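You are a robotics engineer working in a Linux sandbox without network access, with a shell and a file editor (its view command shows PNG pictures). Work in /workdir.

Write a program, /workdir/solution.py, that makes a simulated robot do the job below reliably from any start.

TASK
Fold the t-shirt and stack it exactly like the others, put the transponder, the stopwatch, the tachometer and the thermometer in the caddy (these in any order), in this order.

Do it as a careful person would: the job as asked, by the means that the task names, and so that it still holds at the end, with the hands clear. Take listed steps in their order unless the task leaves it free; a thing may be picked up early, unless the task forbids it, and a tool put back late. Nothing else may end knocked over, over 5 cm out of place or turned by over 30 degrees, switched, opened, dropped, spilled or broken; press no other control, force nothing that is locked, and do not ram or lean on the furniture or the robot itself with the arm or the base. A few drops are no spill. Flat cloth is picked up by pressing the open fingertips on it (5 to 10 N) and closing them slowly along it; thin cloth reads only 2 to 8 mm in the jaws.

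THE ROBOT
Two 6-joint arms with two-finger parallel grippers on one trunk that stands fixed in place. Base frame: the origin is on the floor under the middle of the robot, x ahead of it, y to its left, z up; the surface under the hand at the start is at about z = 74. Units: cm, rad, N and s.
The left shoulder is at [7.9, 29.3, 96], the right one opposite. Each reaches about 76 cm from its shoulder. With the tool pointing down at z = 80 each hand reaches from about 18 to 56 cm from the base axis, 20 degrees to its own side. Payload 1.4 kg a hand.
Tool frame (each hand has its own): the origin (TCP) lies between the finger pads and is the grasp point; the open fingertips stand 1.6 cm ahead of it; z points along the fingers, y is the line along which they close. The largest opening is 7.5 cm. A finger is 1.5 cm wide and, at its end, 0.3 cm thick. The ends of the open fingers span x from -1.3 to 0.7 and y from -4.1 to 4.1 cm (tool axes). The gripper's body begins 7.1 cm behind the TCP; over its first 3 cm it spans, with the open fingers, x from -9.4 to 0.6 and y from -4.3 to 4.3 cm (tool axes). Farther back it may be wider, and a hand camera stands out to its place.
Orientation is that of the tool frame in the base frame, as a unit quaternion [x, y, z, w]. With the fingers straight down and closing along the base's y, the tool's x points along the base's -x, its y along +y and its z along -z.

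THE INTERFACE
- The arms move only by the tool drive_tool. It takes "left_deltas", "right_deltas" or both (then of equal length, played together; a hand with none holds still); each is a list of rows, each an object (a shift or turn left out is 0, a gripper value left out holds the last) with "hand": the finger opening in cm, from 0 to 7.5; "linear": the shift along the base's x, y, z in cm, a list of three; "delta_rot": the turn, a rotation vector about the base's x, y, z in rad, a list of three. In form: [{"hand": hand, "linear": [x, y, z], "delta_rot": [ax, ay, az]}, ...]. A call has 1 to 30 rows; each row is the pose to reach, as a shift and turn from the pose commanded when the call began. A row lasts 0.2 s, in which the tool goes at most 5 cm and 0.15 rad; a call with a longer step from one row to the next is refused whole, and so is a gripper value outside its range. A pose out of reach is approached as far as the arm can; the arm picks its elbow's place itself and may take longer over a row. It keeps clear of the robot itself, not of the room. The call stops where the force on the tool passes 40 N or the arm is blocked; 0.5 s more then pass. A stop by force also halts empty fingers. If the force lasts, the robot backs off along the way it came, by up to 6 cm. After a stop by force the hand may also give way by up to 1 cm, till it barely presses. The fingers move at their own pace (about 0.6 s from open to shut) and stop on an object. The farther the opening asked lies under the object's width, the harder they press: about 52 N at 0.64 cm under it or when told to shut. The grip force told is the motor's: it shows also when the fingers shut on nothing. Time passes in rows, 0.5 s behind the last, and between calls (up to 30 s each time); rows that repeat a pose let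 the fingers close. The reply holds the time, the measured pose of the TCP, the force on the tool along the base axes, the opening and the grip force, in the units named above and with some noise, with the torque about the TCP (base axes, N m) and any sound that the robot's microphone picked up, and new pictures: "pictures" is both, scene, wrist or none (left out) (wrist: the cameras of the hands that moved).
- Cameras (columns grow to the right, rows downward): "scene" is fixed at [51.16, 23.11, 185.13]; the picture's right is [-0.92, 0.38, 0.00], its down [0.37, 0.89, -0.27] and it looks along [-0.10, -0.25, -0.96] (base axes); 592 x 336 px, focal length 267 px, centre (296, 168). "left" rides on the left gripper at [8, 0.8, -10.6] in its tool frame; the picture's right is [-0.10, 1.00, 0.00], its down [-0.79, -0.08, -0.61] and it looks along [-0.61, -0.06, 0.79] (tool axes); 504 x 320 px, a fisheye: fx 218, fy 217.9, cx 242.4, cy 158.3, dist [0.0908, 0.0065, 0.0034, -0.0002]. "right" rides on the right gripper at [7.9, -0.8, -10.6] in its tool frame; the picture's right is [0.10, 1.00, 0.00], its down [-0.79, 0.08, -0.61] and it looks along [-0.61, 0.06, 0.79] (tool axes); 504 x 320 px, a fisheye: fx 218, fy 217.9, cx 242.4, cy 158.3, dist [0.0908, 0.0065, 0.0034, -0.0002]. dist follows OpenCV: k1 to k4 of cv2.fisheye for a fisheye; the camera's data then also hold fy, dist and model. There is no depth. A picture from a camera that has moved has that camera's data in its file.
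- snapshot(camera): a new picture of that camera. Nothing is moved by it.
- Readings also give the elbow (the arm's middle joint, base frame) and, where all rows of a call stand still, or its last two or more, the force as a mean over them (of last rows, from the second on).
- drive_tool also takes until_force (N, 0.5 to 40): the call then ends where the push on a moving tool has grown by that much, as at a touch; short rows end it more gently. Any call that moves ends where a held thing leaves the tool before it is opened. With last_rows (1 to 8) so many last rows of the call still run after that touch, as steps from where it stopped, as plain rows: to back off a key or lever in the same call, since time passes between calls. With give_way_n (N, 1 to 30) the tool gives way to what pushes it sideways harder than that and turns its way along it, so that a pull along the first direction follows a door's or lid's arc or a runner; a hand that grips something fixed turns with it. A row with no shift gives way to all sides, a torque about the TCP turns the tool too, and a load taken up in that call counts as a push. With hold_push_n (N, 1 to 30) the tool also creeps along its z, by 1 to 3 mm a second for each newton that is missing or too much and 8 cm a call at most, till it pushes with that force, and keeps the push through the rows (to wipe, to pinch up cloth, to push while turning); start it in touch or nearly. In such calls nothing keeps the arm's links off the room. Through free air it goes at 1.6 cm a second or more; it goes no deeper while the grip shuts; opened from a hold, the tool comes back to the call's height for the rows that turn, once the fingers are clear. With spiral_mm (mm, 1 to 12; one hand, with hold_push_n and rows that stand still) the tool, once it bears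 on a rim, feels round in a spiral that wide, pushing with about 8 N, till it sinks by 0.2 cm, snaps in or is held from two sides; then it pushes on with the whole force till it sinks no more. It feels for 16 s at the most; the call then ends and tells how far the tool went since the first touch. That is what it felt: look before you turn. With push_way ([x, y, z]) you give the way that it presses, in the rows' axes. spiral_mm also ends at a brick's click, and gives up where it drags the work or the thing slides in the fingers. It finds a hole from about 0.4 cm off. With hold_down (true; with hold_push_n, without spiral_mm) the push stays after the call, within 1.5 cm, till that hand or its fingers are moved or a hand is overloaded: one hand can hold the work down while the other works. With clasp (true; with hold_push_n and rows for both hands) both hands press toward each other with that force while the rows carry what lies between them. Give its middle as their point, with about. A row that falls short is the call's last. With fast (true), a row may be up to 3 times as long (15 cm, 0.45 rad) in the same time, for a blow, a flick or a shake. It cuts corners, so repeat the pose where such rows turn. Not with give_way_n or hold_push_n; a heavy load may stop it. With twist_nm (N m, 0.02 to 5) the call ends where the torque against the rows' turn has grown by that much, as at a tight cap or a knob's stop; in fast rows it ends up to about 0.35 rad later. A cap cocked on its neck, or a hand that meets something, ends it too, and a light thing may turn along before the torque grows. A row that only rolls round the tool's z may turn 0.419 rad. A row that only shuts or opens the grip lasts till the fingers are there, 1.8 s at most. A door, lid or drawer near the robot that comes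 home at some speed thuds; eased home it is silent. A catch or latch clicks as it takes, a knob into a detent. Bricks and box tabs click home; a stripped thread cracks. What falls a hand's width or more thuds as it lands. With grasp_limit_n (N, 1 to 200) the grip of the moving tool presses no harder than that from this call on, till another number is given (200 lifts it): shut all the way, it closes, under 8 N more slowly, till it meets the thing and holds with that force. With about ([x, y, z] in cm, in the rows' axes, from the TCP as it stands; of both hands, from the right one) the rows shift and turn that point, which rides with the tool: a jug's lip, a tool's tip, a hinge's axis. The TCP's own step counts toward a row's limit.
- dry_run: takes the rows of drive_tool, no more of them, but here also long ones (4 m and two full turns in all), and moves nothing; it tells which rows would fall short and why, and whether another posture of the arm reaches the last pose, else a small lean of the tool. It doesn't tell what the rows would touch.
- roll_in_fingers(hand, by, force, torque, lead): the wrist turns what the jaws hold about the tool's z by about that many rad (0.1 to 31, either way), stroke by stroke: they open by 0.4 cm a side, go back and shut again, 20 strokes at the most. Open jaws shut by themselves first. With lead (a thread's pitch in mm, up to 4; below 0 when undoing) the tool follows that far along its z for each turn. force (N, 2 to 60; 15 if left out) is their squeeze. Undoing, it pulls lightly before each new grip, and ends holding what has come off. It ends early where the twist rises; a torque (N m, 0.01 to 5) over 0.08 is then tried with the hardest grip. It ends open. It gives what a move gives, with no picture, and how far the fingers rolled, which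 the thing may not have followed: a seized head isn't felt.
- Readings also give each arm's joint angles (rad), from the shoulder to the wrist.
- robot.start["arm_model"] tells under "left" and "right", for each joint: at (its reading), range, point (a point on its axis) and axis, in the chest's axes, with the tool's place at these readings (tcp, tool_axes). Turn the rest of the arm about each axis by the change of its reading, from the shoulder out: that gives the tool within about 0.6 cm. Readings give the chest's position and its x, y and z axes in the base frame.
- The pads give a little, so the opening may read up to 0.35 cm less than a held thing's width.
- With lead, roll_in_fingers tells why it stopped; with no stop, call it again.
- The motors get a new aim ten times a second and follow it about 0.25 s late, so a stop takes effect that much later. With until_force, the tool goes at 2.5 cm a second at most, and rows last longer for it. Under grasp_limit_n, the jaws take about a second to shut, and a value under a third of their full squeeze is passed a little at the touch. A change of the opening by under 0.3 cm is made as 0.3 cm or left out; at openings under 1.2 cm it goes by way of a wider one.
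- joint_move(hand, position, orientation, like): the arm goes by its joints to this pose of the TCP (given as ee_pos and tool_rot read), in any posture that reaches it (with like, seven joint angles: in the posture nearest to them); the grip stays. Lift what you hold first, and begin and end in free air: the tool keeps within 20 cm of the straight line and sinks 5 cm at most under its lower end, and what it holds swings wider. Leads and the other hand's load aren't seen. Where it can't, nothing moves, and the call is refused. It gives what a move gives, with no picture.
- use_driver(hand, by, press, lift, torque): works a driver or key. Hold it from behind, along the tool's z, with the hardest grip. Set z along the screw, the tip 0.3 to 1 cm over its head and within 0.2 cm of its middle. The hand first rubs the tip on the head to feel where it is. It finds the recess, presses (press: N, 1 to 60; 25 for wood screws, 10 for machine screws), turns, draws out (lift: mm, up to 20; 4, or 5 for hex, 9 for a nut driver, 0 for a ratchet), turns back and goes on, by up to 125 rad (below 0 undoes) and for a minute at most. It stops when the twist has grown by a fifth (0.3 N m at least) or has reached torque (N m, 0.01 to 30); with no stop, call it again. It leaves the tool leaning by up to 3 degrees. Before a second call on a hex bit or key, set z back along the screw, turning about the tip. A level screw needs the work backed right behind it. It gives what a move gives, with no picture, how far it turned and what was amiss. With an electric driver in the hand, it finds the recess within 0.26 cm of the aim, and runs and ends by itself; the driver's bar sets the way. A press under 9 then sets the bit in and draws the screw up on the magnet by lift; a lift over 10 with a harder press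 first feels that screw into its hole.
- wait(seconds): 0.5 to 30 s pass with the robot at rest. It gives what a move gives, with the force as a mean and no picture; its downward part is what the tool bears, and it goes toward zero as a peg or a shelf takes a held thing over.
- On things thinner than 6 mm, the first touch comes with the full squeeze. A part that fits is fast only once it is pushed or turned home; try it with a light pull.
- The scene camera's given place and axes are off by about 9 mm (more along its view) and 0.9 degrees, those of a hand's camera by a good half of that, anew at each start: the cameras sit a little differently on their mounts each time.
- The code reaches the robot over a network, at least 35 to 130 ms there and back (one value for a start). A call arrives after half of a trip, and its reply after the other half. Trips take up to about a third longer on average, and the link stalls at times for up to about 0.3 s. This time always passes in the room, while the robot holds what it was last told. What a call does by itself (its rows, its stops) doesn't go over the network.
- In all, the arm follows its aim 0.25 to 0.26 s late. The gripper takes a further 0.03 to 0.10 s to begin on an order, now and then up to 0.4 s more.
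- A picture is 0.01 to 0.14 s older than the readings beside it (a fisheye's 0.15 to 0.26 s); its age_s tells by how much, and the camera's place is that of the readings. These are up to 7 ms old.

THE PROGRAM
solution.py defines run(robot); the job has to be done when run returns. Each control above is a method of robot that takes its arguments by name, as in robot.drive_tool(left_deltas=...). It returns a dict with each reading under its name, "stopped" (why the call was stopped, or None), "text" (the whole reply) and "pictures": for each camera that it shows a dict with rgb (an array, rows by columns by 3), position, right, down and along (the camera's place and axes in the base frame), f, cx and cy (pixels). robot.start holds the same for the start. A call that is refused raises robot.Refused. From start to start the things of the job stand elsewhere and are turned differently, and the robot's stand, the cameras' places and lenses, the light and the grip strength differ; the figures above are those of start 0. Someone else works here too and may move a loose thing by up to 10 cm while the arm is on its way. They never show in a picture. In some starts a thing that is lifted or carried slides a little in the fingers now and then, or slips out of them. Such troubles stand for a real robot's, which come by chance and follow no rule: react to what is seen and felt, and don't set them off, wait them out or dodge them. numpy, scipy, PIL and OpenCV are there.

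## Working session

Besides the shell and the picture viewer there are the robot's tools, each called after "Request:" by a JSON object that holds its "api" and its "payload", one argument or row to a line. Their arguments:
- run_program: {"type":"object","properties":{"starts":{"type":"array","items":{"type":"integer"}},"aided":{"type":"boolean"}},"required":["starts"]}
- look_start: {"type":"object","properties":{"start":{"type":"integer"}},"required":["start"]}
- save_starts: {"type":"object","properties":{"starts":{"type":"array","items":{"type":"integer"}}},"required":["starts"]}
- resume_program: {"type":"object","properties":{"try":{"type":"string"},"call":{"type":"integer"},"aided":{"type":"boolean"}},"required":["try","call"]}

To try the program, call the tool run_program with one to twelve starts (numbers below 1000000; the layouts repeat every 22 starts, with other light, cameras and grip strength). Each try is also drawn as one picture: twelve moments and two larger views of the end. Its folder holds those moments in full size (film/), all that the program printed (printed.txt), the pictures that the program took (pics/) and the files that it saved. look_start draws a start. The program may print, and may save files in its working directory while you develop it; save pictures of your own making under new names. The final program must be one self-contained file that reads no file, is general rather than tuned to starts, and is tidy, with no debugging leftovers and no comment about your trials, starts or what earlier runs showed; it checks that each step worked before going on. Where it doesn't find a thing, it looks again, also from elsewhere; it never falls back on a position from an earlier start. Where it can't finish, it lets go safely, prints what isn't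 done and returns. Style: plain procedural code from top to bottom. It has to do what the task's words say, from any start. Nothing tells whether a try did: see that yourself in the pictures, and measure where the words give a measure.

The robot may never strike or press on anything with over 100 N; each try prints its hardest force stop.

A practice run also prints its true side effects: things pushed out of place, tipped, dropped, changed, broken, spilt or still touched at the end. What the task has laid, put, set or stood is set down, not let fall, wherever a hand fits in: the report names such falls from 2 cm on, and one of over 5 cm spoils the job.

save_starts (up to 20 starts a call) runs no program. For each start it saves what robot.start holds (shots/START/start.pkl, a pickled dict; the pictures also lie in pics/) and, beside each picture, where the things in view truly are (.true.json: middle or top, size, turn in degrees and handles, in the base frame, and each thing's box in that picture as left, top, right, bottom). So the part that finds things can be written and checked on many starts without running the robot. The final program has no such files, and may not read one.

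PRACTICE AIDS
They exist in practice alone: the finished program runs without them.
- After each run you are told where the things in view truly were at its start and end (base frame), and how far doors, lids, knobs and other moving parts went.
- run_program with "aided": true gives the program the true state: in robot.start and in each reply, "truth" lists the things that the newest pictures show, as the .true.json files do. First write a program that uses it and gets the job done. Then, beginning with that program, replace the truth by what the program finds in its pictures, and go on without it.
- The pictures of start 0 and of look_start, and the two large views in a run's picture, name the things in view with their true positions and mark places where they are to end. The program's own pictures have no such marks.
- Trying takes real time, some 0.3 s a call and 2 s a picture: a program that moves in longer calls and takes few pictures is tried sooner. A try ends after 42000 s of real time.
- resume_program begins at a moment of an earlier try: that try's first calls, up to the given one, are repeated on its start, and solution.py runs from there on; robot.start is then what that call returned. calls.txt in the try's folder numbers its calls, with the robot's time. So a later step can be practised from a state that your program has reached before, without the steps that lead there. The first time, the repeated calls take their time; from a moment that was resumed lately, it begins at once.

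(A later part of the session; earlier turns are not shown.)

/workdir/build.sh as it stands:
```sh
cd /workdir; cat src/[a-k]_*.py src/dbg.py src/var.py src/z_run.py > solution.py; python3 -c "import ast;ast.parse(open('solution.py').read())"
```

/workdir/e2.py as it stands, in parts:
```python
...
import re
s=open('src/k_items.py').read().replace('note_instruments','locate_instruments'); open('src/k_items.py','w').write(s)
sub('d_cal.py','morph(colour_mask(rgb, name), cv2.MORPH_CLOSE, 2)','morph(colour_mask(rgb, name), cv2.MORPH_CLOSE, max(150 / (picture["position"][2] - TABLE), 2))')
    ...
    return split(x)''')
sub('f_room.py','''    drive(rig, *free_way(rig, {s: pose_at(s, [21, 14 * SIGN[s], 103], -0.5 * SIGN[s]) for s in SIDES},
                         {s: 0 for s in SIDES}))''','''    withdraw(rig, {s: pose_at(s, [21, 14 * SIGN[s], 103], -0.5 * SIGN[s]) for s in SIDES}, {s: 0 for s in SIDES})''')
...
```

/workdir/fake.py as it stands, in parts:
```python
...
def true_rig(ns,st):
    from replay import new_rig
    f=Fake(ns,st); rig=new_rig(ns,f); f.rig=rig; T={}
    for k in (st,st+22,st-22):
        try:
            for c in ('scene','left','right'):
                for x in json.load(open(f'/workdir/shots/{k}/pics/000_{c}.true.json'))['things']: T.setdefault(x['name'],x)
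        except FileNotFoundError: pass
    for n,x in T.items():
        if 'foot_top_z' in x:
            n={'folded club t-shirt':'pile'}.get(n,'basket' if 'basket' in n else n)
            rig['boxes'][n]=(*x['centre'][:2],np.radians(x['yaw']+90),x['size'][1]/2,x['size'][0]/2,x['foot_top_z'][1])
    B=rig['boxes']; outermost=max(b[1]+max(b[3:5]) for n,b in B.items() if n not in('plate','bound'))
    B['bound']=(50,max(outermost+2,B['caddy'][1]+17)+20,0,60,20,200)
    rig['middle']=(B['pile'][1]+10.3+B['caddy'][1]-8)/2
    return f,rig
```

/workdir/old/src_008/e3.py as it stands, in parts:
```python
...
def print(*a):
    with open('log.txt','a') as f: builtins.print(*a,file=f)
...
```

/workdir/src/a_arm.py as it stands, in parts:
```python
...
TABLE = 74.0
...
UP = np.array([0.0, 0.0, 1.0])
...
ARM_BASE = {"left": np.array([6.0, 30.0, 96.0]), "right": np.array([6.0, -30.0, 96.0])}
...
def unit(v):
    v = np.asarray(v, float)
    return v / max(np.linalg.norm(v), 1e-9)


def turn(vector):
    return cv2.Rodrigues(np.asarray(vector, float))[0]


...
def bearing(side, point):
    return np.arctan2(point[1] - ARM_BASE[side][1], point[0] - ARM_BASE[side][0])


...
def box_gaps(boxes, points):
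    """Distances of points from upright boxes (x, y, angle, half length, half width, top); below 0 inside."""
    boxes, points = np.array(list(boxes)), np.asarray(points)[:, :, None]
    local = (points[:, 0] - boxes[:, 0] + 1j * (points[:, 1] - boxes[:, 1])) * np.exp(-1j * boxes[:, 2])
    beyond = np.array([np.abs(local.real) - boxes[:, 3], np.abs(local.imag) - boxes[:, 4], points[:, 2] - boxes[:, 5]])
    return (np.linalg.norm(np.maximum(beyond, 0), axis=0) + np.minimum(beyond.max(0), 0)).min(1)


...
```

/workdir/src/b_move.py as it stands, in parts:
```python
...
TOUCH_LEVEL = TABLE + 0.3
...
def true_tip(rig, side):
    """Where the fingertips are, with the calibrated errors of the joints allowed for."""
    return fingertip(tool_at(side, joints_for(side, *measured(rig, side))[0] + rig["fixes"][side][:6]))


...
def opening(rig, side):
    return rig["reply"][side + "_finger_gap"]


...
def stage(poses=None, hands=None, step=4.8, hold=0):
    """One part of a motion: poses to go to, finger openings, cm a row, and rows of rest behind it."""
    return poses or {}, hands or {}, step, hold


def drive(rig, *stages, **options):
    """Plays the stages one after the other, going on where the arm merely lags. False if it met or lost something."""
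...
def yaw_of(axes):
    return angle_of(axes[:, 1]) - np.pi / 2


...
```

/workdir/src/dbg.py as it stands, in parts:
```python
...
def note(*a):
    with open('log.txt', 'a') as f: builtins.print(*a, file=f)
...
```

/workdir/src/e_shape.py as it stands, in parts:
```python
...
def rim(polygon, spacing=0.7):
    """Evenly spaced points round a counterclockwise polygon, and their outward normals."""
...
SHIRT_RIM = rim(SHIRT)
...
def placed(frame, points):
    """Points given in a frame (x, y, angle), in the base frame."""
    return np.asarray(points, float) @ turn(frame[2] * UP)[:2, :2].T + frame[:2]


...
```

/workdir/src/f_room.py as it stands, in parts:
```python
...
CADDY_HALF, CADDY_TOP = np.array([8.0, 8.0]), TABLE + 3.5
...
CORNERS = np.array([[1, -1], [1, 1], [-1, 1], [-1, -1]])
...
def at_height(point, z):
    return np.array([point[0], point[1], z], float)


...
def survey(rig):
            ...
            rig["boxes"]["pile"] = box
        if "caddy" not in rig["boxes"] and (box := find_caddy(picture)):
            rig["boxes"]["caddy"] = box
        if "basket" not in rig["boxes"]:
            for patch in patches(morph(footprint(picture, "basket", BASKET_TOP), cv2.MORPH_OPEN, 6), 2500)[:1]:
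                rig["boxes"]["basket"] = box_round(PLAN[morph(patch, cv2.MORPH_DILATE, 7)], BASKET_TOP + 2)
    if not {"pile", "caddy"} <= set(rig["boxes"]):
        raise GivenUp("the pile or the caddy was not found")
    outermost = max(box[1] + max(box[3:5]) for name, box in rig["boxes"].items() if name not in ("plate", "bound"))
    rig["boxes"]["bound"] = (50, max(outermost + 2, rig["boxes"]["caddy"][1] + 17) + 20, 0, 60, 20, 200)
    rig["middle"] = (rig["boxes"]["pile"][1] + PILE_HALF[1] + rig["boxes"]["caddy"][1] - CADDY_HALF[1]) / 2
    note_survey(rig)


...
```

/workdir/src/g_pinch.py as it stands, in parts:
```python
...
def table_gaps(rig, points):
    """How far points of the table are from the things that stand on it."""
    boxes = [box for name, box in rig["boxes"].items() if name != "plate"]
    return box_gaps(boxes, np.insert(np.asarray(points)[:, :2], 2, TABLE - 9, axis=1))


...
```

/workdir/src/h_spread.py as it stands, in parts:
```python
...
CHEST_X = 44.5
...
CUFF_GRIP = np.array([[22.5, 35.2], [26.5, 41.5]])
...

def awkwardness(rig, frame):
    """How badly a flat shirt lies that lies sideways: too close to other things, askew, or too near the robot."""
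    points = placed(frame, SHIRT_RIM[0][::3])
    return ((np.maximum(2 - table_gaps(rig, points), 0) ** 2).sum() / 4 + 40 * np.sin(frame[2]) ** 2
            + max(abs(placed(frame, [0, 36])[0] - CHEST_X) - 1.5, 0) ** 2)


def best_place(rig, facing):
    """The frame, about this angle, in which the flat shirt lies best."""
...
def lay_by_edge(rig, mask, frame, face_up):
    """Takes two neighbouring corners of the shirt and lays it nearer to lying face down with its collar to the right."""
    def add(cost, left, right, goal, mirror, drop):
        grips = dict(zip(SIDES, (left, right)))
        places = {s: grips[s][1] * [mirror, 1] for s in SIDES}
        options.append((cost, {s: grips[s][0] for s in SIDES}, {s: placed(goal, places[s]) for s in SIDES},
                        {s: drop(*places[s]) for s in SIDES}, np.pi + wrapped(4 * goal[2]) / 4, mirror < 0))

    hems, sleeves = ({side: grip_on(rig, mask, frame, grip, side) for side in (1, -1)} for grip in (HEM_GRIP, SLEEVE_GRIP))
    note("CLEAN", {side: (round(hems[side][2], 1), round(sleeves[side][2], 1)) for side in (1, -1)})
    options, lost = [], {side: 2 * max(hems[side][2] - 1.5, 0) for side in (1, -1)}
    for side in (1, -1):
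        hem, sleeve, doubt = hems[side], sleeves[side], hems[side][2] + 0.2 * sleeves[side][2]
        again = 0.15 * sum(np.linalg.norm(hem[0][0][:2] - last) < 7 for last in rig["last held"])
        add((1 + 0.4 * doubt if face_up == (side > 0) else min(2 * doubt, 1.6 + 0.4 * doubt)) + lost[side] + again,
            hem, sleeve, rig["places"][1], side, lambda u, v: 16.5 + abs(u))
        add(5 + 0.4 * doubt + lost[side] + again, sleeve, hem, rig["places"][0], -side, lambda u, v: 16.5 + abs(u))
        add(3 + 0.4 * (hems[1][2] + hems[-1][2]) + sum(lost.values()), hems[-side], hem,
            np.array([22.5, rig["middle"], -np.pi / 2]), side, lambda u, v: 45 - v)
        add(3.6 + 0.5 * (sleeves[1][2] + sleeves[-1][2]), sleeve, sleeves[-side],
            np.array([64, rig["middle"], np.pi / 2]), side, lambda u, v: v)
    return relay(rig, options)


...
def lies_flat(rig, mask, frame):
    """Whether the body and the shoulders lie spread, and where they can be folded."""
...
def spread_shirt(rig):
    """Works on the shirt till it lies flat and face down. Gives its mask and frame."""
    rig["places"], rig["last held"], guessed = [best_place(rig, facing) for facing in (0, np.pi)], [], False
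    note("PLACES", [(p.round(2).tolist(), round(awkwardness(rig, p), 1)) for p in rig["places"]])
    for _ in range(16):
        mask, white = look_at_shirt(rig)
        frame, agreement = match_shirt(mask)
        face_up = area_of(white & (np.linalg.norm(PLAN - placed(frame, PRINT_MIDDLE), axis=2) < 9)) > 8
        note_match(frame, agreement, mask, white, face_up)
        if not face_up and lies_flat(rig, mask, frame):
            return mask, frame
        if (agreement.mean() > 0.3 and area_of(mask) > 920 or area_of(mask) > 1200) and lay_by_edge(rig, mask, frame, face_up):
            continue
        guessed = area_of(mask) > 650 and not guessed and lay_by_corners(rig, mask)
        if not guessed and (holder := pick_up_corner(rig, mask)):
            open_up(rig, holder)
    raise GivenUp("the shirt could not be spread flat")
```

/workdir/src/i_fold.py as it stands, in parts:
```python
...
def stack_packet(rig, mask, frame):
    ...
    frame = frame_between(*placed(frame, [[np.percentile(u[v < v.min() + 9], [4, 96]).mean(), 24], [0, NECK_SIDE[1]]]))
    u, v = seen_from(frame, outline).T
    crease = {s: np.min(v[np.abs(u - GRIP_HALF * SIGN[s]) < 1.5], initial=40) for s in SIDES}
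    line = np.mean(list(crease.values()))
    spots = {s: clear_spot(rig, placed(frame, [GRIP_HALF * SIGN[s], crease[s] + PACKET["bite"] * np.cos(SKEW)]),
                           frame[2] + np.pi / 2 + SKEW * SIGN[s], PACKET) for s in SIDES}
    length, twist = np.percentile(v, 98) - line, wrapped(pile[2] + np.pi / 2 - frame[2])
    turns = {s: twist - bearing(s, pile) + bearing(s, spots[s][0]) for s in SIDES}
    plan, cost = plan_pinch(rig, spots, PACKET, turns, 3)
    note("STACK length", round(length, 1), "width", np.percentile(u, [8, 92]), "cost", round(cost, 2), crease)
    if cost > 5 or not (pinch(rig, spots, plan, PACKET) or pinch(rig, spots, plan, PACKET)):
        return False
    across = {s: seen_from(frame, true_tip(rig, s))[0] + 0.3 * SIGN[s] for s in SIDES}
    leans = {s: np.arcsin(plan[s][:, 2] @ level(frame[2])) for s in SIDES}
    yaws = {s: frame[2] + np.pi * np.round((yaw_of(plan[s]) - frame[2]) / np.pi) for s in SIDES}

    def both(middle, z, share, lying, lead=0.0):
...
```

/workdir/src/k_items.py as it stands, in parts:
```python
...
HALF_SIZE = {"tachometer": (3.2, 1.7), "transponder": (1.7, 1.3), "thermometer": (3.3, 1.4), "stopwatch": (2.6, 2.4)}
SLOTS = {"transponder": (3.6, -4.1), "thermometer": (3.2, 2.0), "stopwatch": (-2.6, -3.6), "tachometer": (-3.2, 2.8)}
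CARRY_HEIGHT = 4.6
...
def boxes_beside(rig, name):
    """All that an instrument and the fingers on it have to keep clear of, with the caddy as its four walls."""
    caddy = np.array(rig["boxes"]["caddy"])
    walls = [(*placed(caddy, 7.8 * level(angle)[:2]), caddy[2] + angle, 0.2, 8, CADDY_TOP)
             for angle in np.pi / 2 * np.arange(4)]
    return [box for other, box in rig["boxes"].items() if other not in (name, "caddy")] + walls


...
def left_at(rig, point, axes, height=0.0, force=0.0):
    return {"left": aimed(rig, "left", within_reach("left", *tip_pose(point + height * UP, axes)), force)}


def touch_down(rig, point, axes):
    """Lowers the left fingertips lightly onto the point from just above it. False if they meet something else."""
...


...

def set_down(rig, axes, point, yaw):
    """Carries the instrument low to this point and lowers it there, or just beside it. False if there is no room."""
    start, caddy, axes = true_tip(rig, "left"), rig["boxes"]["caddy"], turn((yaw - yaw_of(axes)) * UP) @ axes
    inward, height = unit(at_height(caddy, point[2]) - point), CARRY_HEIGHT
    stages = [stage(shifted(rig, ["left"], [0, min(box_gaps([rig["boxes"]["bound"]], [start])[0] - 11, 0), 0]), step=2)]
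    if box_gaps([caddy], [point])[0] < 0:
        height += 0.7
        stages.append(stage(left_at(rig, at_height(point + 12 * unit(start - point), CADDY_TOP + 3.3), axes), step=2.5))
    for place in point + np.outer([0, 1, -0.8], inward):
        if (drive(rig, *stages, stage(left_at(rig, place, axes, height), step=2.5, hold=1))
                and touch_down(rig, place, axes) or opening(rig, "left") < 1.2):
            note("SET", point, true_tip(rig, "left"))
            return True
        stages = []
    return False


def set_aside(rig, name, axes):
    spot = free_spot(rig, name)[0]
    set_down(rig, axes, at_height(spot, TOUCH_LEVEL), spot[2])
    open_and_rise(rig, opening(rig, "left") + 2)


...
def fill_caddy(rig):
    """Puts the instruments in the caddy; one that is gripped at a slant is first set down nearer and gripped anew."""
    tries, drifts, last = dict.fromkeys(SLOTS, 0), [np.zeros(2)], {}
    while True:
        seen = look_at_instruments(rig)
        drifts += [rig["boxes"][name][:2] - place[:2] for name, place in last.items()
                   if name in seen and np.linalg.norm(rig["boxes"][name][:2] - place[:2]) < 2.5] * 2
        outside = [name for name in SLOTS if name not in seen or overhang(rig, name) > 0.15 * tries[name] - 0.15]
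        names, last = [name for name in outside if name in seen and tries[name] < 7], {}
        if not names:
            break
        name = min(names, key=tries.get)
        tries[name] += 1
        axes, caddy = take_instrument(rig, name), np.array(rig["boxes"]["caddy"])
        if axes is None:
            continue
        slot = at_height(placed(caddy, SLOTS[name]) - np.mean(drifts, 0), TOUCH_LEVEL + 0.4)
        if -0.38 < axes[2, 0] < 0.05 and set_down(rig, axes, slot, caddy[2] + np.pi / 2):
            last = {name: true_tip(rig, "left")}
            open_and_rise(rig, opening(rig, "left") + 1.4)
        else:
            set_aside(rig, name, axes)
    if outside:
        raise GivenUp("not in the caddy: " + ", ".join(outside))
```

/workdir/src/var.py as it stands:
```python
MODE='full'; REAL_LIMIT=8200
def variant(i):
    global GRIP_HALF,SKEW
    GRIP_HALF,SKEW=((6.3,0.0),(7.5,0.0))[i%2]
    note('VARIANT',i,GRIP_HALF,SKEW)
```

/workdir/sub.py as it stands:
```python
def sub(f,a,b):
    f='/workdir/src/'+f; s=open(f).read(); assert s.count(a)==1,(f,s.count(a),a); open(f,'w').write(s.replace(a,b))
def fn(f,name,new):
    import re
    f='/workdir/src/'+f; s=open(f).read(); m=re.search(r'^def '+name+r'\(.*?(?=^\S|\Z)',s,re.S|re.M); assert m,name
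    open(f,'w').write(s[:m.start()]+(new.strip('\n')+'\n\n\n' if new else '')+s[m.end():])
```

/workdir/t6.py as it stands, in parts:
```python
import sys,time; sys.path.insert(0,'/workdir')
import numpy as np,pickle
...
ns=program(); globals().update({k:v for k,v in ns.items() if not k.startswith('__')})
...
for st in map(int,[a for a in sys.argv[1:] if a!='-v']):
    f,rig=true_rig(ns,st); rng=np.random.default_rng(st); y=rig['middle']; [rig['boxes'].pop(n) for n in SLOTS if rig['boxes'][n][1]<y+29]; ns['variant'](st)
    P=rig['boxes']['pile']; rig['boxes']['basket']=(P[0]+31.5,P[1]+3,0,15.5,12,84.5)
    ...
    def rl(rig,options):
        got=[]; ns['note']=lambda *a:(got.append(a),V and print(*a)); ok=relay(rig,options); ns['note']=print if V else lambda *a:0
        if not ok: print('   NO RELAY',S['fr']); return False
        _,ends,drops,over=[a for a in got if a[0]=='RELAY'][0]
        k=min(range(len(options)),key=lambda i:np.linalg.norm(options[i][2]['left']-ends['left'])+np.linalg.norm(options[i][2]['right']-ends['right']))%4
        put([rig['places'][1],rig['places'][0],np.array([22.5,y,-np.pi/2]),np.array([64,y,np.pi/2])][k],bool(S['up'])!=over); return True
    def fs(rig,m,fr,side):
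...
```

View /workdir/v/s.png

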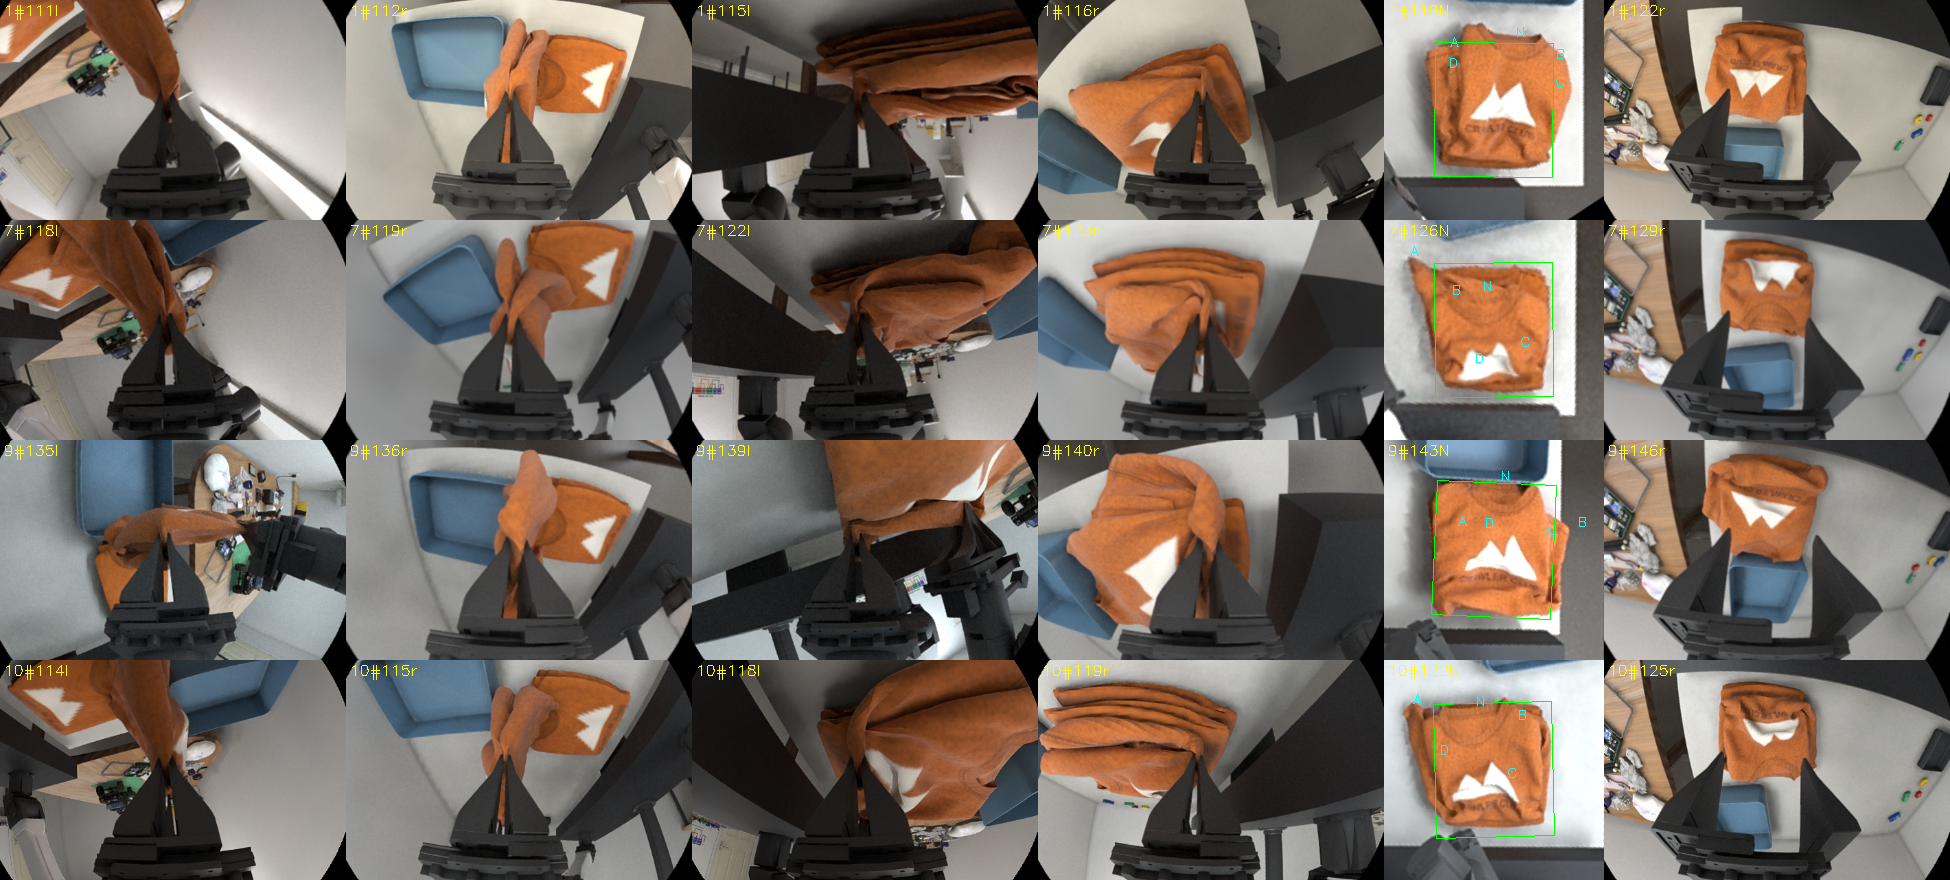

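```bash
cd /workdir && grep -l "PILE MOVED" runs/*/log.txt; python - <<'E'
from sub import *
sub('i_fold.py','PACKET, turns, 3)','PACKET, turns, 2)')
open('src/var.py','w').write('''MODE='full'; REAL_LIMIT=8600
def variant(i):
    global GRIP_HALF,SKEW
    GRIP_HALF,SKEW=((7.2,0.1),(7.9,0.7))[i%2]
    note('VARIANT',i,GRIP_HALF,SKEW)
''')
sub('f_room.py','''    outermost = max(box[1] + max(box[3:5]) for name, box in rig["boxes"].items() if name not in ("plate", "bound"))
    rig["boxes"]["bound"] = (50, max(outermost + 2, rig["boxes"]["caddy"][1] + 17) + 20, 0, 60, 20, 200)''',
'''    outermost = max(placed(np.array(box), CORNERS * box[3:5])[:, 1].max()
                    for name, box in rig["boxes"].items() if name not in ("plate", "bound"))
    rig["boxes"]["bound"] = (50, max(outermost, rig["boxes"]["caddy"][1] + 17) + 20, 0, 60, 20, 200)''')
s=open('fake.py').read().replace("outermost=max(b[1]+max(b[3:5]) for","outermost=max(ns['placed'](np.array(b),ns['CORNERS']*b[3:5])[:,1].max() for").replace("max(outermost+2,","max(outermost,"); open('fake.py','w').write(s)
fn('k_items.py','set_down','''
def set_down(rig, axes, point, yaw):
    """Carries the instrument low to this point and lowers it there, or just beside it. False if there is no room."""
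    start, caddy = at_height(true_tip(rig, "left"), TOUCH_LEVEL), rig["boxes"]["caddy"]
    aside = np.minimum(start, [np.inf, start[1] + box_gaps([rig["boxes"]["bound"]], [start])[0] - 11, np.inf])
    inward, height = unit(at_height(caddy, point[2]) - point), CARRY_HEIGHT + 0.7 * (box_gaps([caddy], [start, point]).min() < 0)
    stages = [stage(left_at(rig, place, axes, height), step=2) for place in (start, aside)]
    axes = turn((yaw - yaw_of(axes)) * UP) @ axes
    if box_gaps([caddy], [point])[0] < 0 < box_gaps([caddy], [start])[0]:
        gate = at_height(placed(np.array(caddy), [CADDY_HALF[0] + 4, 0]), CADDY_TOP + 3.3)
        stages.append(stage(left_at(rig, gate, axes), step=2.5))
    for place in point + np.outer([0, 1, -0.8], inward):
        if (drive(rig, *stages, stage(left_at(rig, place, axes, height), step=2.5, hold=1))
                and touch_down(rig, place, axes) or opening(rig, "left") < 1.2):
            note("SET", point, true_tip(rig, "left"))
            return True
        stages = []
    return False
''')
fn('k_items.py','free_spot','''
def room_round(rig, name, frames):
    """The gaps that an instrument in each of these frames, with the fingers beside it, leaves to all else."""
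    (length, width), others = HALF_SIZE[name], boxes_beside(rig, name)
    points = np.vstack([rim(CORNERS * [length + 0.5, width])[0], CORNERS * [0.8, width + 1.2]])
    return np.array([box_gaps(others, np.insert(placed(frame, points), 2, TABLE - 9, axis=1)).min() for frame in frames])


def free_spot(rig, name):
    """The place for an instrument, within easy reach and out of the shirt's way, with most room round it; and that room."""
    frames = np.array([[x, y, bearing("left", (x, y))] for x in np.arange(rig["boxes"]["caddy"][0] + 12, 63)
                       for y in rig["middle"] + np.arange(31, 56)])
    gaps = np.minimum(room_round(rig, name, frames) - 0.5, box_gaps([rig["boxes"]["bound"]], frames) - 6.5)
    best = np.argmax(np.minimum(gaps, 2.5) - 0.02 * np.linalg.norm(frames[:, :2] - rig["boxes"][name][:2], axis=1)
                     - 0.15 * np.maximum(np.linalg.norm(frames[:, :2] - ARM_BASE["left"][:2], axis=1) - 50, 0))
    return frames[best], gaps[best]


def free_slot(rig, name):
    """The place in the caddy, near the instrument's own, where it lies clear of the walls and the others."""
    caddy, places = np.array(rig["boxes"]["caddy"]), np.mgrid[-4.8:5:0.4, -4.8:3.7:0.4].reshape(2, -1).T
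    gaps = room_round(rig, name, np.insert(placed(caddy, places), 2, caddy[2] + np.pi / 2, axis=1))
    return placed(caddy, places[np.argmax(np.minimum(gaps, 0.9) - 0.15 * np.linalg.norm(places - SLOTS[name], axis=1))])
''')
sub('k_items.py','at_height(placed(caddy, SLOTS[name]) - np.mean(drifts, 0)','at_height(free_slot(rig, name) - np.mean(drifts, 0)')
sub('k_items.py','"stopwatch": (-2.6, -3.6), "tachometer": (-3.2, 2.8)','"stopwatch": (-2.6, -3.9), "tachometer": (-3.2, 3.2)')
E
sh build.sh; (python t8.py > v/t8.txt 2>&1 &) ; for k in "0 1 2 3 4 5" "6 7 8 9 10" "11 12 13 14 15 16" "17 18 19 20 21"; do python t6.py $k > "v/t6_${k%% *}.txt" 2>&1 & done; wait; cat v/t6_0.txt v/t6_6.txt v/t6_11.txt v/t6_17.txt | cut -c1-200; cat v/t8.txt; nproc
```

```text
-- 0 middle 3.1
   ROOM -1.2 basket left fold_packet/fold_hem/fold_over/let_go
   sim 295.6 cpu 56.7 3.3 -0.5 0.1 1.6 3.3
-- 1 middle -2.8
   sim 132.6 cpu 26.2 3.2U 3.3
-- 2 middle 0.7
Traceback (most recent call last):
  File "/workdir/t6.py", line 39, in <module>
    t=time.time(); ns['fold_shirt'](rig); print('   sim',f.r['t'],'cpu',round(time.time()-t,1),*S['seq'])
                   ~~~~~~~~~~~~~~~~^^^^^
  File "sol", line 1415, in fold_shirt
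  File "sol", line 1209, in spread_shirt
GivenUp: the shirt could not be spread flat
-- 6 middle 0.9
   sim 221.4 cpu 34.5 3.2 3.0
-- 7 middle 5.9
   sim 138.4 cpu 31.5 3.3U 3.1
-- 8 middle -4.1
   sim 314.6 cpu 76.2 -0.2U 1.6U 3.1U 3.1 3.0U 3.1
-- 9 middle 5.5
   NO SIDE
   sim 100.0 cpu 20.9 3.5
-- 10 middle 14.0
   NO HEM
   NO SIDE
   sim 237.6 cpu 36.4 0.5 1.6 2.9 3.5
-- 11 middle -2.8
   sim 130.0 cpu 21.6 2.8 3.3
-- 12 middle 2.5
   sim 341.4 cpu 70.2 2.9U 3.3U 3.3 -0.3 0.1 1.6 3.3
-- 13 middle -3.1
   sim 133.2 cpu 31.0 3.5U 3.2
-- 14 middle -4.4
   sim 294.0 cpu 50.5 3.5 0.2U 1.6U 3.1U 3.1
-- 15 middle 0.6
   sim 135.8 cpu 14.7 3.3U 3.1
-- 16 middle 6.9
   ROOM -1.3 basket left fold_packet/fold_hem/fold_over/let_go
   sim 245.6 cpu 19.1 3.2 2.7 3.2
-- 17 middle -1.6
   ROOM -1.3 basket left fold_packet/fold_hem/fold_over/let_go
   sim 154.8 cpu 36.2 0.3 1.6 3.3
-- 18 middle 8.3
Traceback (most recent call last):
  File "/workdir/t6.py", line 39, in <module>
    t=time.time(); ns['fold_shirt'](rig); print('   sim',f.r['t'],'cpu',round(time.time()-t,1),*S['seq'])
                   ~~~~~~~~~~~~~~~~^^^^^
  File "sol", line 1415, in fold_shirt
  File "sol", line 1209, in spread_shirt
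GivenUp: the shirt could not be spread flat
2
```

```bash
cd /workdir && export OMP_NUM_THREADS=1; python t6.py -v 2 2>&1 | grep -E "^(--|PLACES|FLAT|CLEAN|RELAY|MATCH| )" | cut -c1-200 | head -24; python t6.py -v 9 2>&1 | tail -22 | cut -c1-220; cat v/t8.txt
```

```text
-- 2 middle 0.7
PLACES [([44.5, -20.5, 0.0], 0.0), ([44.5, 26.3, 3.14], 0.0)]
MATCH [49.83, 11.13, 3.19] agree 0.13 area 379.375 white 0.0 False
FLAT missing [801.375, 1145.0] outside 0.0 awkward 454.6
MATCH [38.35, -22.7, 6.04] agree 0.98 area 1700.8125 white 0.0 False
FLAT missing [0.0, 0.0] outside 0.0 awkward 35.1
CLEAN {1: (0.0, 0.0), -1: (0.0, 0.0)}
RELAY {'left': array([28.9, 13.8]), 'right': array([ 24.7, -12.9])} {'left': 38.6, 'right': 42.9} True
MATCH [22.52, 0.68, 4.71] agree 0.98 area 1705.3125 white 68.0625 True
CLEAN {1: (0.0, 0.0), -1: (0.0, 0.0)}
RELAY {'left': array([24.6, 14.2]), 'right': array([ 24.6, -12.9])} {'left': 42.9, 'right': 42.9} False
MATCH [22.52, 0.68, 4.71] agree 0.98 area 1705.3125 white 68.0625 True
CLEAN {1: (0.0, 0.0), -1: (0.0, 0.0)}
RELAY {'left': array([24.6, 14.2]), 'right': array([ 24.6, -12.9])} {'left': 42.9, 'right': 42.9} False
MATCH [22.52, 0.68, 4.71] agree 0.98 area 1705.3125 white 68.0625 True
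CLEAN {1: (0.0, 0.0), -1: (0.0, 0.0)}
RELAY {'left': array([24.6, 14.2]), 'right': array([ 24.6, -12.9])} {'left': 42.9, 'right': 42.9} False
MATCH [22.52, 0.68, 4.71] agree 0.98 area 1705.3125 white 68.0625 True
CLEAN {1: (0.0, 0.0), -1: (0.0, 0.0)}
RELAY {'left': array([24.6, 14.2]), 'right': array([ 24.6, -12.9])} {'left': 42.9, 'right': 42.9} False
MATCH [22.52, 0.68, 4.71] agree 0.98 area 1705.3125 white 68.0625 True
CLEAN {1: (0.0, 0.0), -1: (0.0, 0.0)}
RELAY {'left': array([24.6, 14.2]), 'right': array([ 24.6, -12.9])} {'left': 42.9, 'right': 42.9} False
MATCH [22.52, 0.68, 4.71] agree 0.98 area 1705.3125 white 68.0625 True
HALF -1 [16.4 16.7 17.  17.4 23.4 26.3 24.9]
FOLD {'left': array([-8.5, -3.3]), 'right': array([-18.9,  -8.3])} cost 5.95
   NO SIDE
LOOK None
HALF -1 [ 9.4  9.8 10.3 10.8 10.9 11.  11.1]
HALF 1 [16.3 16.5 16.9 17.2 23.1 26.2 24.8]
FOLD {'left': array([8.8, 3.4]), 'right': array([18.7,  6.1])} cost 0.22
PINCH {'left': (array([23.6, 20.6]), 0.37, [-0.03, 0.27, -0.96], -1.35), 'right': (array([ 28. , -13.3]), 0.97, [-0.06, 0.11, -0.99], -3.78)}
LANDED {'left': array([ 0., -0.,  0.]), 'right': array([ 0.,  0., -0.])}
LOOK None
HALF 1 [ 9.4  9.8 10.3 10.7 10.7 10.8 10.9]
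FOLD {'right': array([ 14. , -37.1]), 'left': array([ 14.6, -36.5])} cost 0.08
PINCH {'right': (array([30.5, 22.9]), -0.41, [0.27, 0.3, -0.92], 1.16), 'left': (array([42.1, 27.3]), -1.98, [-0.02, -0.14, -0.99], -0.38)}
LANDED {'right': array([ 0., -0.,  0.]), 'left': array([-0., -0.,  0.])}
LOOK None
PACKET 21.9 23.1
STACK length 23.3 width [-10.9  10.9] cost 2.81 {'left': 23.42349608386755, 'right': 23.385670428857118}
PINCH {'left': (array([37.5,  0.5]), -0.5, [0.43, -0.13, -0.9], -2.35), 'right': (array([52.2,  6.2]), -1.9, [0.6, -0.03, -0.8], 0.1)}
LANDED {'left': array([-0.,  0.,  0.]), 'right': array([-0.,  0.,  0.])} {'left': 8.201586114768565, 'right': -8.196885253026728}
JUTS [ 1.6 -3.  -0.9]
PRINT [35.1 45. ] 109.7
   sim 100.0 cpu 8.6 3.5
```

```bash
cd /workdir && export OMP_NUM_THREADS=1; cat v/t8.txt; (timeout 25 python -u t6.py -v 2 2>&1 | grep -E "^(--|SIDE|RELAY|MATCH|PINCH| )" | cut -c1-200 | head -24); (timeout 25 python -u t6.py -v 18 2>&1 | grep -E "^(--|SIDE|RELAY|MATCH|PINCH| )" | cut -c1-200 | head -34); grep -h "BOX basket\|BOX pile" runs/017_start*/log.txt | cut -c1-60 | paste - -
```

```text
-- 2 middle 0.7
MATCH [49.83, 11.13, 3.19] agree 0.13 area 379.375 white 0.0 False
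PINCH {'right': (array([51.5, -0.9]), 2.96, [0.03, 0.36, -0.93], 1.32)}
PINCH {'left': (array([47. , 11.6]), -1.57, [-0.0, -0.07, -1.0], -0.0)}
MATCH [38.35, -22.7, 6.04] agree 0.98 area 1700.8125 white 0.0 False
SIDE option 8.92 twist -2.9 travel 3.14 plan 46.59
SIDE option 3.35 twist -1.33 travel 3.14 plan 6.83
SIDE option 3.45 twist 1.5 travel 3.14 plan 0.82
SIDE option 4.26 twist 1.81 travel 3.14 plan 1.0
SIDE option 3.95 twist -1.33 travel 3.14 plan 11.55
RELAY {'left': array([28.9, 13.8]), 'right': array([ 24.7, -12.9])} {'left': 38.6, 'right': 42.9} True
PINCH {'left': (array([ 52.9, -19.7]), 3.05, [0.46, -0.61, -0.65], -0.88), 'right': (array([ 25.5, -17.4]), 0.57, [0.01, 0.1, -1.0], -1.15)}
MATCH [22.52, 0.68, 4.71] agree 0.98 area 1705.3125 white 68.0625 True
SIDE option 1.09 twist -1.99 travel 3.14 plan 19.83
SIDE option 1.79 twist -1.57 travel 3.14 plan 6.75
SIDE option 3.0 twist -0.0 travel 3.14 plan 0.24
RELAY {'left': array([24.6, 14.2]), 'right': array([ 24.6, -12.9])} {'left': 42.9, 'right': 42.9} False
PINCH {'left': (array([24.6, 14.5]), -0.75, [-0.14, -0.26, -0.95], 0.9), 'right': (array([ 24.6, -13.2]), 0.75, [-0.15, 0.26, -0.95], -0.89)}
MATCH [22.52, 0.68, 4.71] agree 0.98 area 1705.3125 white 68.0625 True
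SIDE option 1.39 twist -1.99 travel 3.14 plan 19.83
SIDE option 2.09 twist -1.57 travel 3.14 plan 6.75
SIDE option 3.0 twist -0.0 travel 3.14 plan 0.24
RELAY {'left': array([24.6, 14.2]), 'right': array([ 24.6, -12.9])} {'left': 42.9, 'right': 42.9} False
PINCH {'left': (array([24.6, 14.5]), -0.75, [-0.14, -0.26, -0.95], 0.9), 'right': (array([ 24.6, -13.2]), 0.75, [-0.15, 0.26, -0.95], -0.89)}
-- 18 middle 8.3
MATCH [34.5, 15.52, 4.61] agree 0.13 area 379.625 white 0.0 False
PINCH {'right': (array([51.3,  5.9]), 2.86, [0.12, 0.45, -0.88], 1.2)}
PINCH {'left': (array([47. , 19.1]), -1.57, [-0.0, -0.07, -1.0], -0.0)}
MATCH [41.62, -15.67, -0.1] agree 0.99 area 1700.75 white 67.6875 True
SIDE option 3.48 twist -1.47 travel 3.14 plan 11.53
SIDE option 3.39 twist 1.31 travel 3.14 plan 0.52
RELAY {'left': array([29.4, 21.4]), 'right': array([24.7, -5.3])} {'left': 38.0, 'right': 42.9} True
PINCH {'left': (array([55.7, -9.9]), 3.2, [0.18, -0.7, -0.69], -1.27), 'right': (array([ 28. , -12.1]), 0.5, [0.19, -0.25, -0.95], -1.1)}
MATCH [22.53, 8.25, 4.71] agree 0.98 area 1710.1875 white 0.0 False
SIDE option 0.71 twist -1.39 travel 3.32 plan 1.87
SIDE option 1.95 twist -1.81 travel 3.32 plan 730.3
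RELAY {'left': array([24.8, 28.6]), 'right': array([28.2, -7.2])} {'left': 30.4, 'right': 33.5} False
PINCH {'left': (array([24.6, -5.7]), 0.75, [0.1, -0.46, -0.88], -1.37), 'right': (array([61.2, -8.8]), 2.99, [0.27, -0.07, -0.96], -3.85)}
MATCH [38.11, 33.51, 3.32] agree 0.98 area 1703.75 white 0.0 False
PINCH {'left': (array([51.9, 33.4]), -2.96, [-0.06, -0.01, -1.0], -1.39), 'right': (array([66.4,  2.4]), -3.56, [0.64, 0.42, -0.65], 0.54)}
PINCH {'left': (array([25.3, 28.7]), 0.18, [0.06, 0.01, -1.0], -1.39), 'right': (array([22.9, -5.4]), 0.78, [-0.53, 0.32, -0.79], -3.69)}
PINCH {'right': (array([32.3, 29.6]), -0.21, [0.25, 0.55, -0.8], 1.33), 'left': (array([44.7, 31.7]), -2.18, [-0.08, -0.11, -0.99], -0.61)}
PINCH {'left': (array([35.9,  5.4]), -1.29, [0.06, -0.55, -0.83], 1.15), 'right': (array([50.,  8.]), -1.49, [0.5, 0.18, -0.85], 0.51)}
PINCH {'right': (array([ 36.1, -31.2]), 1.62, [0.3, 0.08, -0.95], 0.08)}
PINCH {'left': (array([47. , 19.1]), -1.57, [-0.0, -0.07, -1.0], -0.0)}
MATCH [38.76, -15.22, -0.22] agree 0.97 area 1706.4375 white 0.0 False
SIDE option 8.05 twist -2.73 travel 3.32 plan 129.59
SIDE option 3.59 twist -1.42 travel 3.14 plan 0.7
SIDE option 3.56 twist 1.37 travel 3.14 plan 0.5
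SIDE option 3.97 twist -1.36 travel 3.14 plan 155.47
RELAY {'left': array([29.4, 21.5]), 'right': array([24.7, -5.3])} {'left': 38.0, 'right': 42.9} True
PINCH {'left': (array([54. , -9.5]), 3.07, [0.1, -0.7, -0.71], -1.37), 'right': (array([ 25.7, -10.1]), 0.59, [0.06, -0.03, -1.0], -1.21)}
MATCH [22.53, 8.25, 4.71] agree 0.98 area 1710.1875 white 68.0625 True
SIDE option 0.95 twist -1.81 travel 3.32 plan 730.3
SIDE option 1.69 twist -1.39 travel 3.32 plan 1.87
SIDE option 3.0 twist 0.0 travel 3.14 plan 0.26
RELAY {'left': array([24.6, 21.8]), 'right': array([24.6, -5.3])} {'left': 42.9, 'right': 42.9} False
PINCH {'left': (array([24.6, 22.2]), -0.75, [-0.15, -0.26, -0.95], 0.89), 'right': (array([24.6, -5.7]), 0.75, [-0.23, 0.22, -0.95], -0.66)}
BOX basket [ 61.8 -38.1   0.1  14.9  11.5  82.4] None	BOX pile [ 29.2 -32.5   0.1  11.4  10.3  78.1] ('err', array
BOX pile [ 28.7 -39.7  -0.   11.4  10.3  78.1] ('err', array	BOX basket [ 62.5 -44.5   1.5  11.4  15.1  82.4] None
BOX pile [ 29.9 -20.8   0.   11.4  10.3  78.1] ('err', array	BOX basket [ 61.9 -28.5   0.2  13.7  11.6  82.4] None
BOX pile [ 29.4 -39.9  -0.1  11.4  10.3  78.1] ('err', array	BOX basket [ 62.6 -41.    1.5  11.4  15.3  82.4] None
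BOX pile [ 29.8 -37.5  -0.1  11.4  10.3  78.1] ('err', array	BOX basket [ 62.9 -38.    0.1  15.   11.6  82.4] None
BOX pile [ 29.9 -32.8  -0.   11.4  10.3  78.1] ('err', array	BOX basket [ 62.  -28.9   1.4  11.2  15.2  82.4] None
BOX pile [ 29.7 -43.1  -0.   11.4  10.3  78.1] ('err', array	BOX basket [ 61.5 -40.5   1.3  11.6  15.1  82.4] None
BOX pile [ 37.1 -31.8   0.   11.4  10.3  78.1] ('err', array	BOX basket [ 62.2 -31.6   0.    9.2  11.4  82.4] None
BOX pile [ 31.7 -37.1  -0.1  11.4  10.3  78.1] ('err', array	BOX basket [ 64.7 -37.2   1.6  11.4  15.3  82.4] None
BOX pile [ 29.6 -32.4   0.   11.4  10.3  78.1] ('err', array	BOX basket [ 62.6 -29.4   0.2  15.2  11.6  82.4] None
BOX pile [ 28.9 -42.4  -0.   11.4  10.3  78.1] ('err', array	BOX basket [ 60.4 -37.9   0.1  15.1  11.3  82.4] None
BOX pile [ 30.4 -33.3  -0.   11.4  10.3  78.1] ('err', array	BOX basket [ 61.1 -34.2   1.6  11.5  15.1  82.4] None
```

```bash
cd /workdir; ps aux | grep -E "t8|t6" | grep -v grep; cat v/t8.txt
```

```text
0  the l34s0t0-> [59. 34.]  tra l0s-90t0-> [46. 34.] |  tra l0s0t0  the l14s0t0  sto l0s0t0  tac l0s-10t0 sim 118.8 15
1  the l20s0t0-> [43. 39.] |  tra l0s0t0  the l0s0t0  sto l0s-0t0  tac l0s0t0 sim 106.0 14
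2  the l20s0t0-> [58. 32.] |  tra l0s0t0  the l14s0t0  sto l0s0t0  tac l0s0t0 sim 102.0 15
3  the l0s-10t0-> [43. 49.]  tra l0s0t0-> [44. 37.] |  tra l0s0t0  the l0s0t0  sto l14s0t0  tac l0s0t0 sim 129.4 18
4  tra l34s0t0-> [56. 32.] |  tra l8s0t0  the l0s0t0  sto l8s0t0  tac l0s0t0 sim 102.0 13
5  the l14s0t0-> [50. 41.]  tra l0s-0t0-> [48. 48.] |  tra l0s0t0  the l0s0t0  sto l20s-0t0  tac l41s-90t0-> [48. 49.]  tac l8s0t0 sim 143.8 22
6  the l0s0t0-> [43. 37.]  tra l0s-0t0-> [42. 44.] |  tra l0s0t0  the l0s0t0  sto l8s0t0  tac l20s0t0 sim 119.4 21
7  the l8s-0t0-> [60. 37.]  tra l0s0t0-> [42. 43.] |  tra l0s0t0  the l20s0t0  sto l8s0t0  tac l0s0t0 sim 121.6 19
8  the l8s0t-0.17-> [56. 30.]  tra l0s0t0-> [54. 37.] |  tra l8s0t0  the l8s0t0  sto l27s0t0-> [54. 39.]  tac l0s0t0  sto l8s0t0 sim 140.2 20
9  the l20s0t0-> [55. 40.] |  tra l0s-0t0  the l8s0t0  sto l0s-10t0  tac l41s0t0-> [44. 50.]  tac l14s0t0 sim 126.2 12
10  the l0s0t0-> [52. 45.]  tra l0s0t0-> [52. 53.] |  tra l14s0t0  the l8s0t0  sto l0s0t0  tac l42s17t-0.17-> [53. 46.]  tac l8s0t0 sim 140.6 13
11  tra l0s0t0-> [51. 28.]  the l20s0t0-> [55. 35.] |  tra l0s0t0  the l8s0t0  sto l41s0t0-> [55. 28.]  tac l14s10t0-> [43. 39.]  sto l8s0t0  tac l0s0t0 sim 158.6 15
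12  the l8s0t0-> [54. 34.]  tra l0s-0t0-> [53. 40.] |  tra l8s0t0  the l8s0t0  sto l0s0t0  tac l42s-17t0.17-> [55. 34.]  tac l8s0t0 sim 138.2 8
13  the l0s0t0-> [50. 28.]  tra l0s0t0-> [42. 33.] |  tra l0s0t0  the l0s0t0  sto l8s0t0  tac l27s0t0-> [55. 28.]  tac l8s0t0 sim 137.2 7
14  tra l14s0t0-> [45. 27.]  the l8s0t0.17-> [59. 27.] |  tra l0s0t0  the l14s0t0  sto l8s-21t-0.17  tac l0s0t0 sim 123.6 5
15  the l0s0t0-> [51. 32.] |  tra l0s0t0  the l0s0t0  sto l14s-10t0  tac l14s0t0 sim 102.6 4
16  the l0s0t0-> [52. 40.] |  tra l0s0t0  the l8s0t0  sto l27s0t0-> [55. 38.]  tac l0s10t0  sto l8s0t0 sim 124.6 6
17  the l14s0t0-> [62. 39.]  tra l0s0t0-> [46. 29.] |  tra l0s0t0  the l27s0t0-> [62. 39.]  sto l0s0t0  tac l8s0t0  the l27s0t0-> [55. 38.]  the l8s0t0 sim 155.6 8
18  the l27s-10t0-> [53. 41.]  tra l0s0t0-> [44. 39.] |  tra l0s0t0  the l8s0t0  sto l20s-10t0  tac l27s-10t0-> [55. 39.]  tac l8s0t0 sim 139.4 8
19 |  tra l0s0t0  the l14s0t0  sto l0s0t0  tac l14s0t0 sim 84.6 4
20  the l0s0t0-> [54. 27.] |  tra l0s0t0  the l8s0t0  sto l41s41t0-> [55. 38.]  tac l0s0t0  sto l8s0t0 sim 120.4 6
21  the l34s-10t0-> [59. 28.] |  tra l0s0t0  the l14s0t0  sto l34s21t0-> [57. 39.]  tac l0s0t0  sto l14s0t0 sim 126.4 7
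```

```bash
cd /workdir && export OMP_NUM_THREADS=1 && python - <<'E'
from sub import *
fn('h_spread.py','awkwardness','''
def awkwardness(rig, frame):
    """How badly a flat shirt lies that lies sideways: too close to other things, askew, too near or too far."""
    crowding = np.maximum(2 - table_gaps(rig, placed(frame, SHIRT_RIM[0][::3])), 0)
    stretch = np.linalg.norm(placed(frame, [CUFF_GRIP[0] * [-1, 1], [6, 3]]) - ARM_BASE["right"][:2], axis=1)
    return ((crowding ** 2).sum() / 4 + 40 * np.sin(frame[2]) ** 2 + (np.maximum(stretch - 67, 0) ** 3).sum() / 2
            + max(abs(placed(frame, [0, 36])[0] - CHEST_X) - 1.5, 0) ** 2)
''')
sub('h_spread.py','''        add(3 + 0.4 * (hems[1][2] + hems[-1][2]) + sum(lost.values()), hems[-side], hem,
            np.array([22.5, rig["middle"], -np.pi / 2]), side, lambda u, v: 45 - v)
        add(3.6 + 0.5 * (sleeves[1][2] + sleeves[-1][2]), sleeve, sleeves[-side],''',
'''        add(3 + 0.4 * (hems[1][2] + hems[-1][2]) + sum(lost.values()) + 2 * max(-np.sin(frame[2]), 0), hems[-side], hem,
            np.array([23.5, rig["middle"] + 3, 0.1 - np.pi / 2]), side, lambda u, v: 45 - v)
        add(3.6 + 0.5 * (sleeves[1][2] + sleeves[-1][2]) + 2 * max(np.sin(frame[2]), 0), sleeve, sleeves[-side],''')
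sub('h_spread.py','''    for _ in range(16):''','''    for lays in range(16):''')
sub('h_spread.py','''if not face_up and lies_flat(''','''if lays and not face_up and lies_flat(''')
s=open('t6.py').read().replace("np.array([22.5,y,-np.pi/2])","np.array([23.5,y+3,.1-np.pi/2])").replace("t=time.time(); ns['fold_shirt'](rig); print(","t=time.time()\n    try: ns['fold_shirt'](rig)\n    except GivenUp as e: print('   GIVEN UP',e)\n    print(")
s=s.replace("rng=np.random.default_rng(st)","rng=np.random.default_rng(st+int(os.environ.get('SEED',0)))").replace("import sys,time;","import sys,time,os;")
open('t6.py','w').write(s)
E
sh build.sh; for k in "0 1 2 3 4 5 6 7 8 9 10" "11 12 13 14 15 16 17 18 19 20 21"; do python t6.py $k > "v/t6_${k%% *}.txt" 2>&1 & done; wait; cat v/t6_0.txt v/t6_11.txt | cut -c1-200
```

```text
-- 0 middle 3.1
   ROOM -1.2 basket left fold_packet/fold_hem/fold_over/let_go
   sim 295.6 cpu 21.2 3.3 -0.5 0.1 1.6 3.3
-- 1 middle -2.8
   sim 132.6 cpu 7.3 3.2U 3.3
-- 2 middle 0.7
   sim 348.2 cpu 17.2 -0.2 -1.5U 3.1U 3.1 0.3 1.6 3.1
-- 3 middle 5.6
   GAP 2.2 lay_by_edge/relay/glide [3, 3, 3, 3, 3, 2, 2, 3, 3, 4, 4, 4, 4, 3, 4, 4, 4, 3, 4, 4, 4, 3, 4, 6, 7, 8, 9, 10, 10, 11, 12]
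   sim 165.0 cpu 14.7 -0.4 -1.5 3.1
-- 4 middle -4.4
   sim 260.8 cpu 14.2 3.6U 3.1 3.6 3.1
-- 5 middle 6.0
   sim 160.6 cpu 12.1 0.3U 1.6U 3.1
-- 6 middle 0.9
   sim 243.2 cpu 12.7 3.2 3.0 3.1
-- 7 middle 5.9
   sim 138.4 cpu 6.8 3.3U 3.1
-- 8 middle -4.1
   sim 314.6 cpu 19.8 -0.2U 1.6U 3.1U 3.1 3.0U 3.1
-- 9 middle 5.5
   sim 134.2 cpu 8.9 3.5 3.1
-- 10 middle 14.0
   REACH -2.61 right [ 64.    3.9 114.7] [0.3, 1.04, -2.19, 0.88, 1.11, 2.89] lay_by_edge/relay/glide
   ROOM -1.6 basket left fold_packet/fold_hem/fold_over/let_go
   ROOM -1.6 basket left fold_packet/fold_hem/fold_over/let_go
   sim 380.2 cpu 30.4 0.5 1.6 3.3 3.5 3.3
-- 11 middle -2.8
   sim 130.0 cpu 8.1 2.8 3.3
-- 12 middle 2.5
   sim 341.4 cpu 26.6 2.9U 3.3U 3.3 -0.3 0.1 1.6 3.3
-- 13 middle -3.1
   sim 133.2 cpu 8.2 3.5U 3.2
-- 14 middle -4.4
   sim 294.0 cpu 20.8 3.5 0.2U 1.6U 3.1U 3.1
-- 15 middle 0.6
   sim 135.8 cpu 6.8 3.3U 3.1
-- 16 middle 6.9
   ROOM -1.3 basket left fold_packet/fold_hem/fold_over/let_go
   sim 245.6 cpu 12.3 3.2 2.7 3.2
-- 17 middle -1.6
   ROOM -1.3 basket left fold_packet/fold_hem/fold_over/let_go
   sim 154.8 cpu 9.3 0.3 1.6 3.3
-- 18 middle 8.3
   sim 374.6 cpu 20.1 -0.1U -1.5 1.6U 3.3 -0.2 -1.5U 1.6 3.3
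-- 19 middle 5.6
   sim 163.0 cpu 13.2 -0.1U -1.5 3.1
-- 20 middle -4.3
   GAP 0.0 lay_by_edge/relay/pinch [2, 1, 1, 0, 0, 0, 0, 1, 1, 1, 1, 2, 2, 3, 3, 4, 3, 3, 3]
   ROOM -2.2 plate left lay_by_edge/relay/pinch
   GAP -1.5 lay_by_edge/relay/glide [3, 3, 3, 3, 4, 4, 4, 3, 4, 4, 4, 3, 3, 4, 4, 4, 4, 4, 4, 3, 4, 1, 0, -1, -2, -1, 0, 2, 4, 4, 5]
   sim 352.2 cpu 28.5 -0.2 1.6 3.1 -0.4U -1.5U 1.6 3.1
-- 21 middle -3.1
   sim 181.8 cpu 11.6 0.3U 1.6U 3.2U 3.2
```

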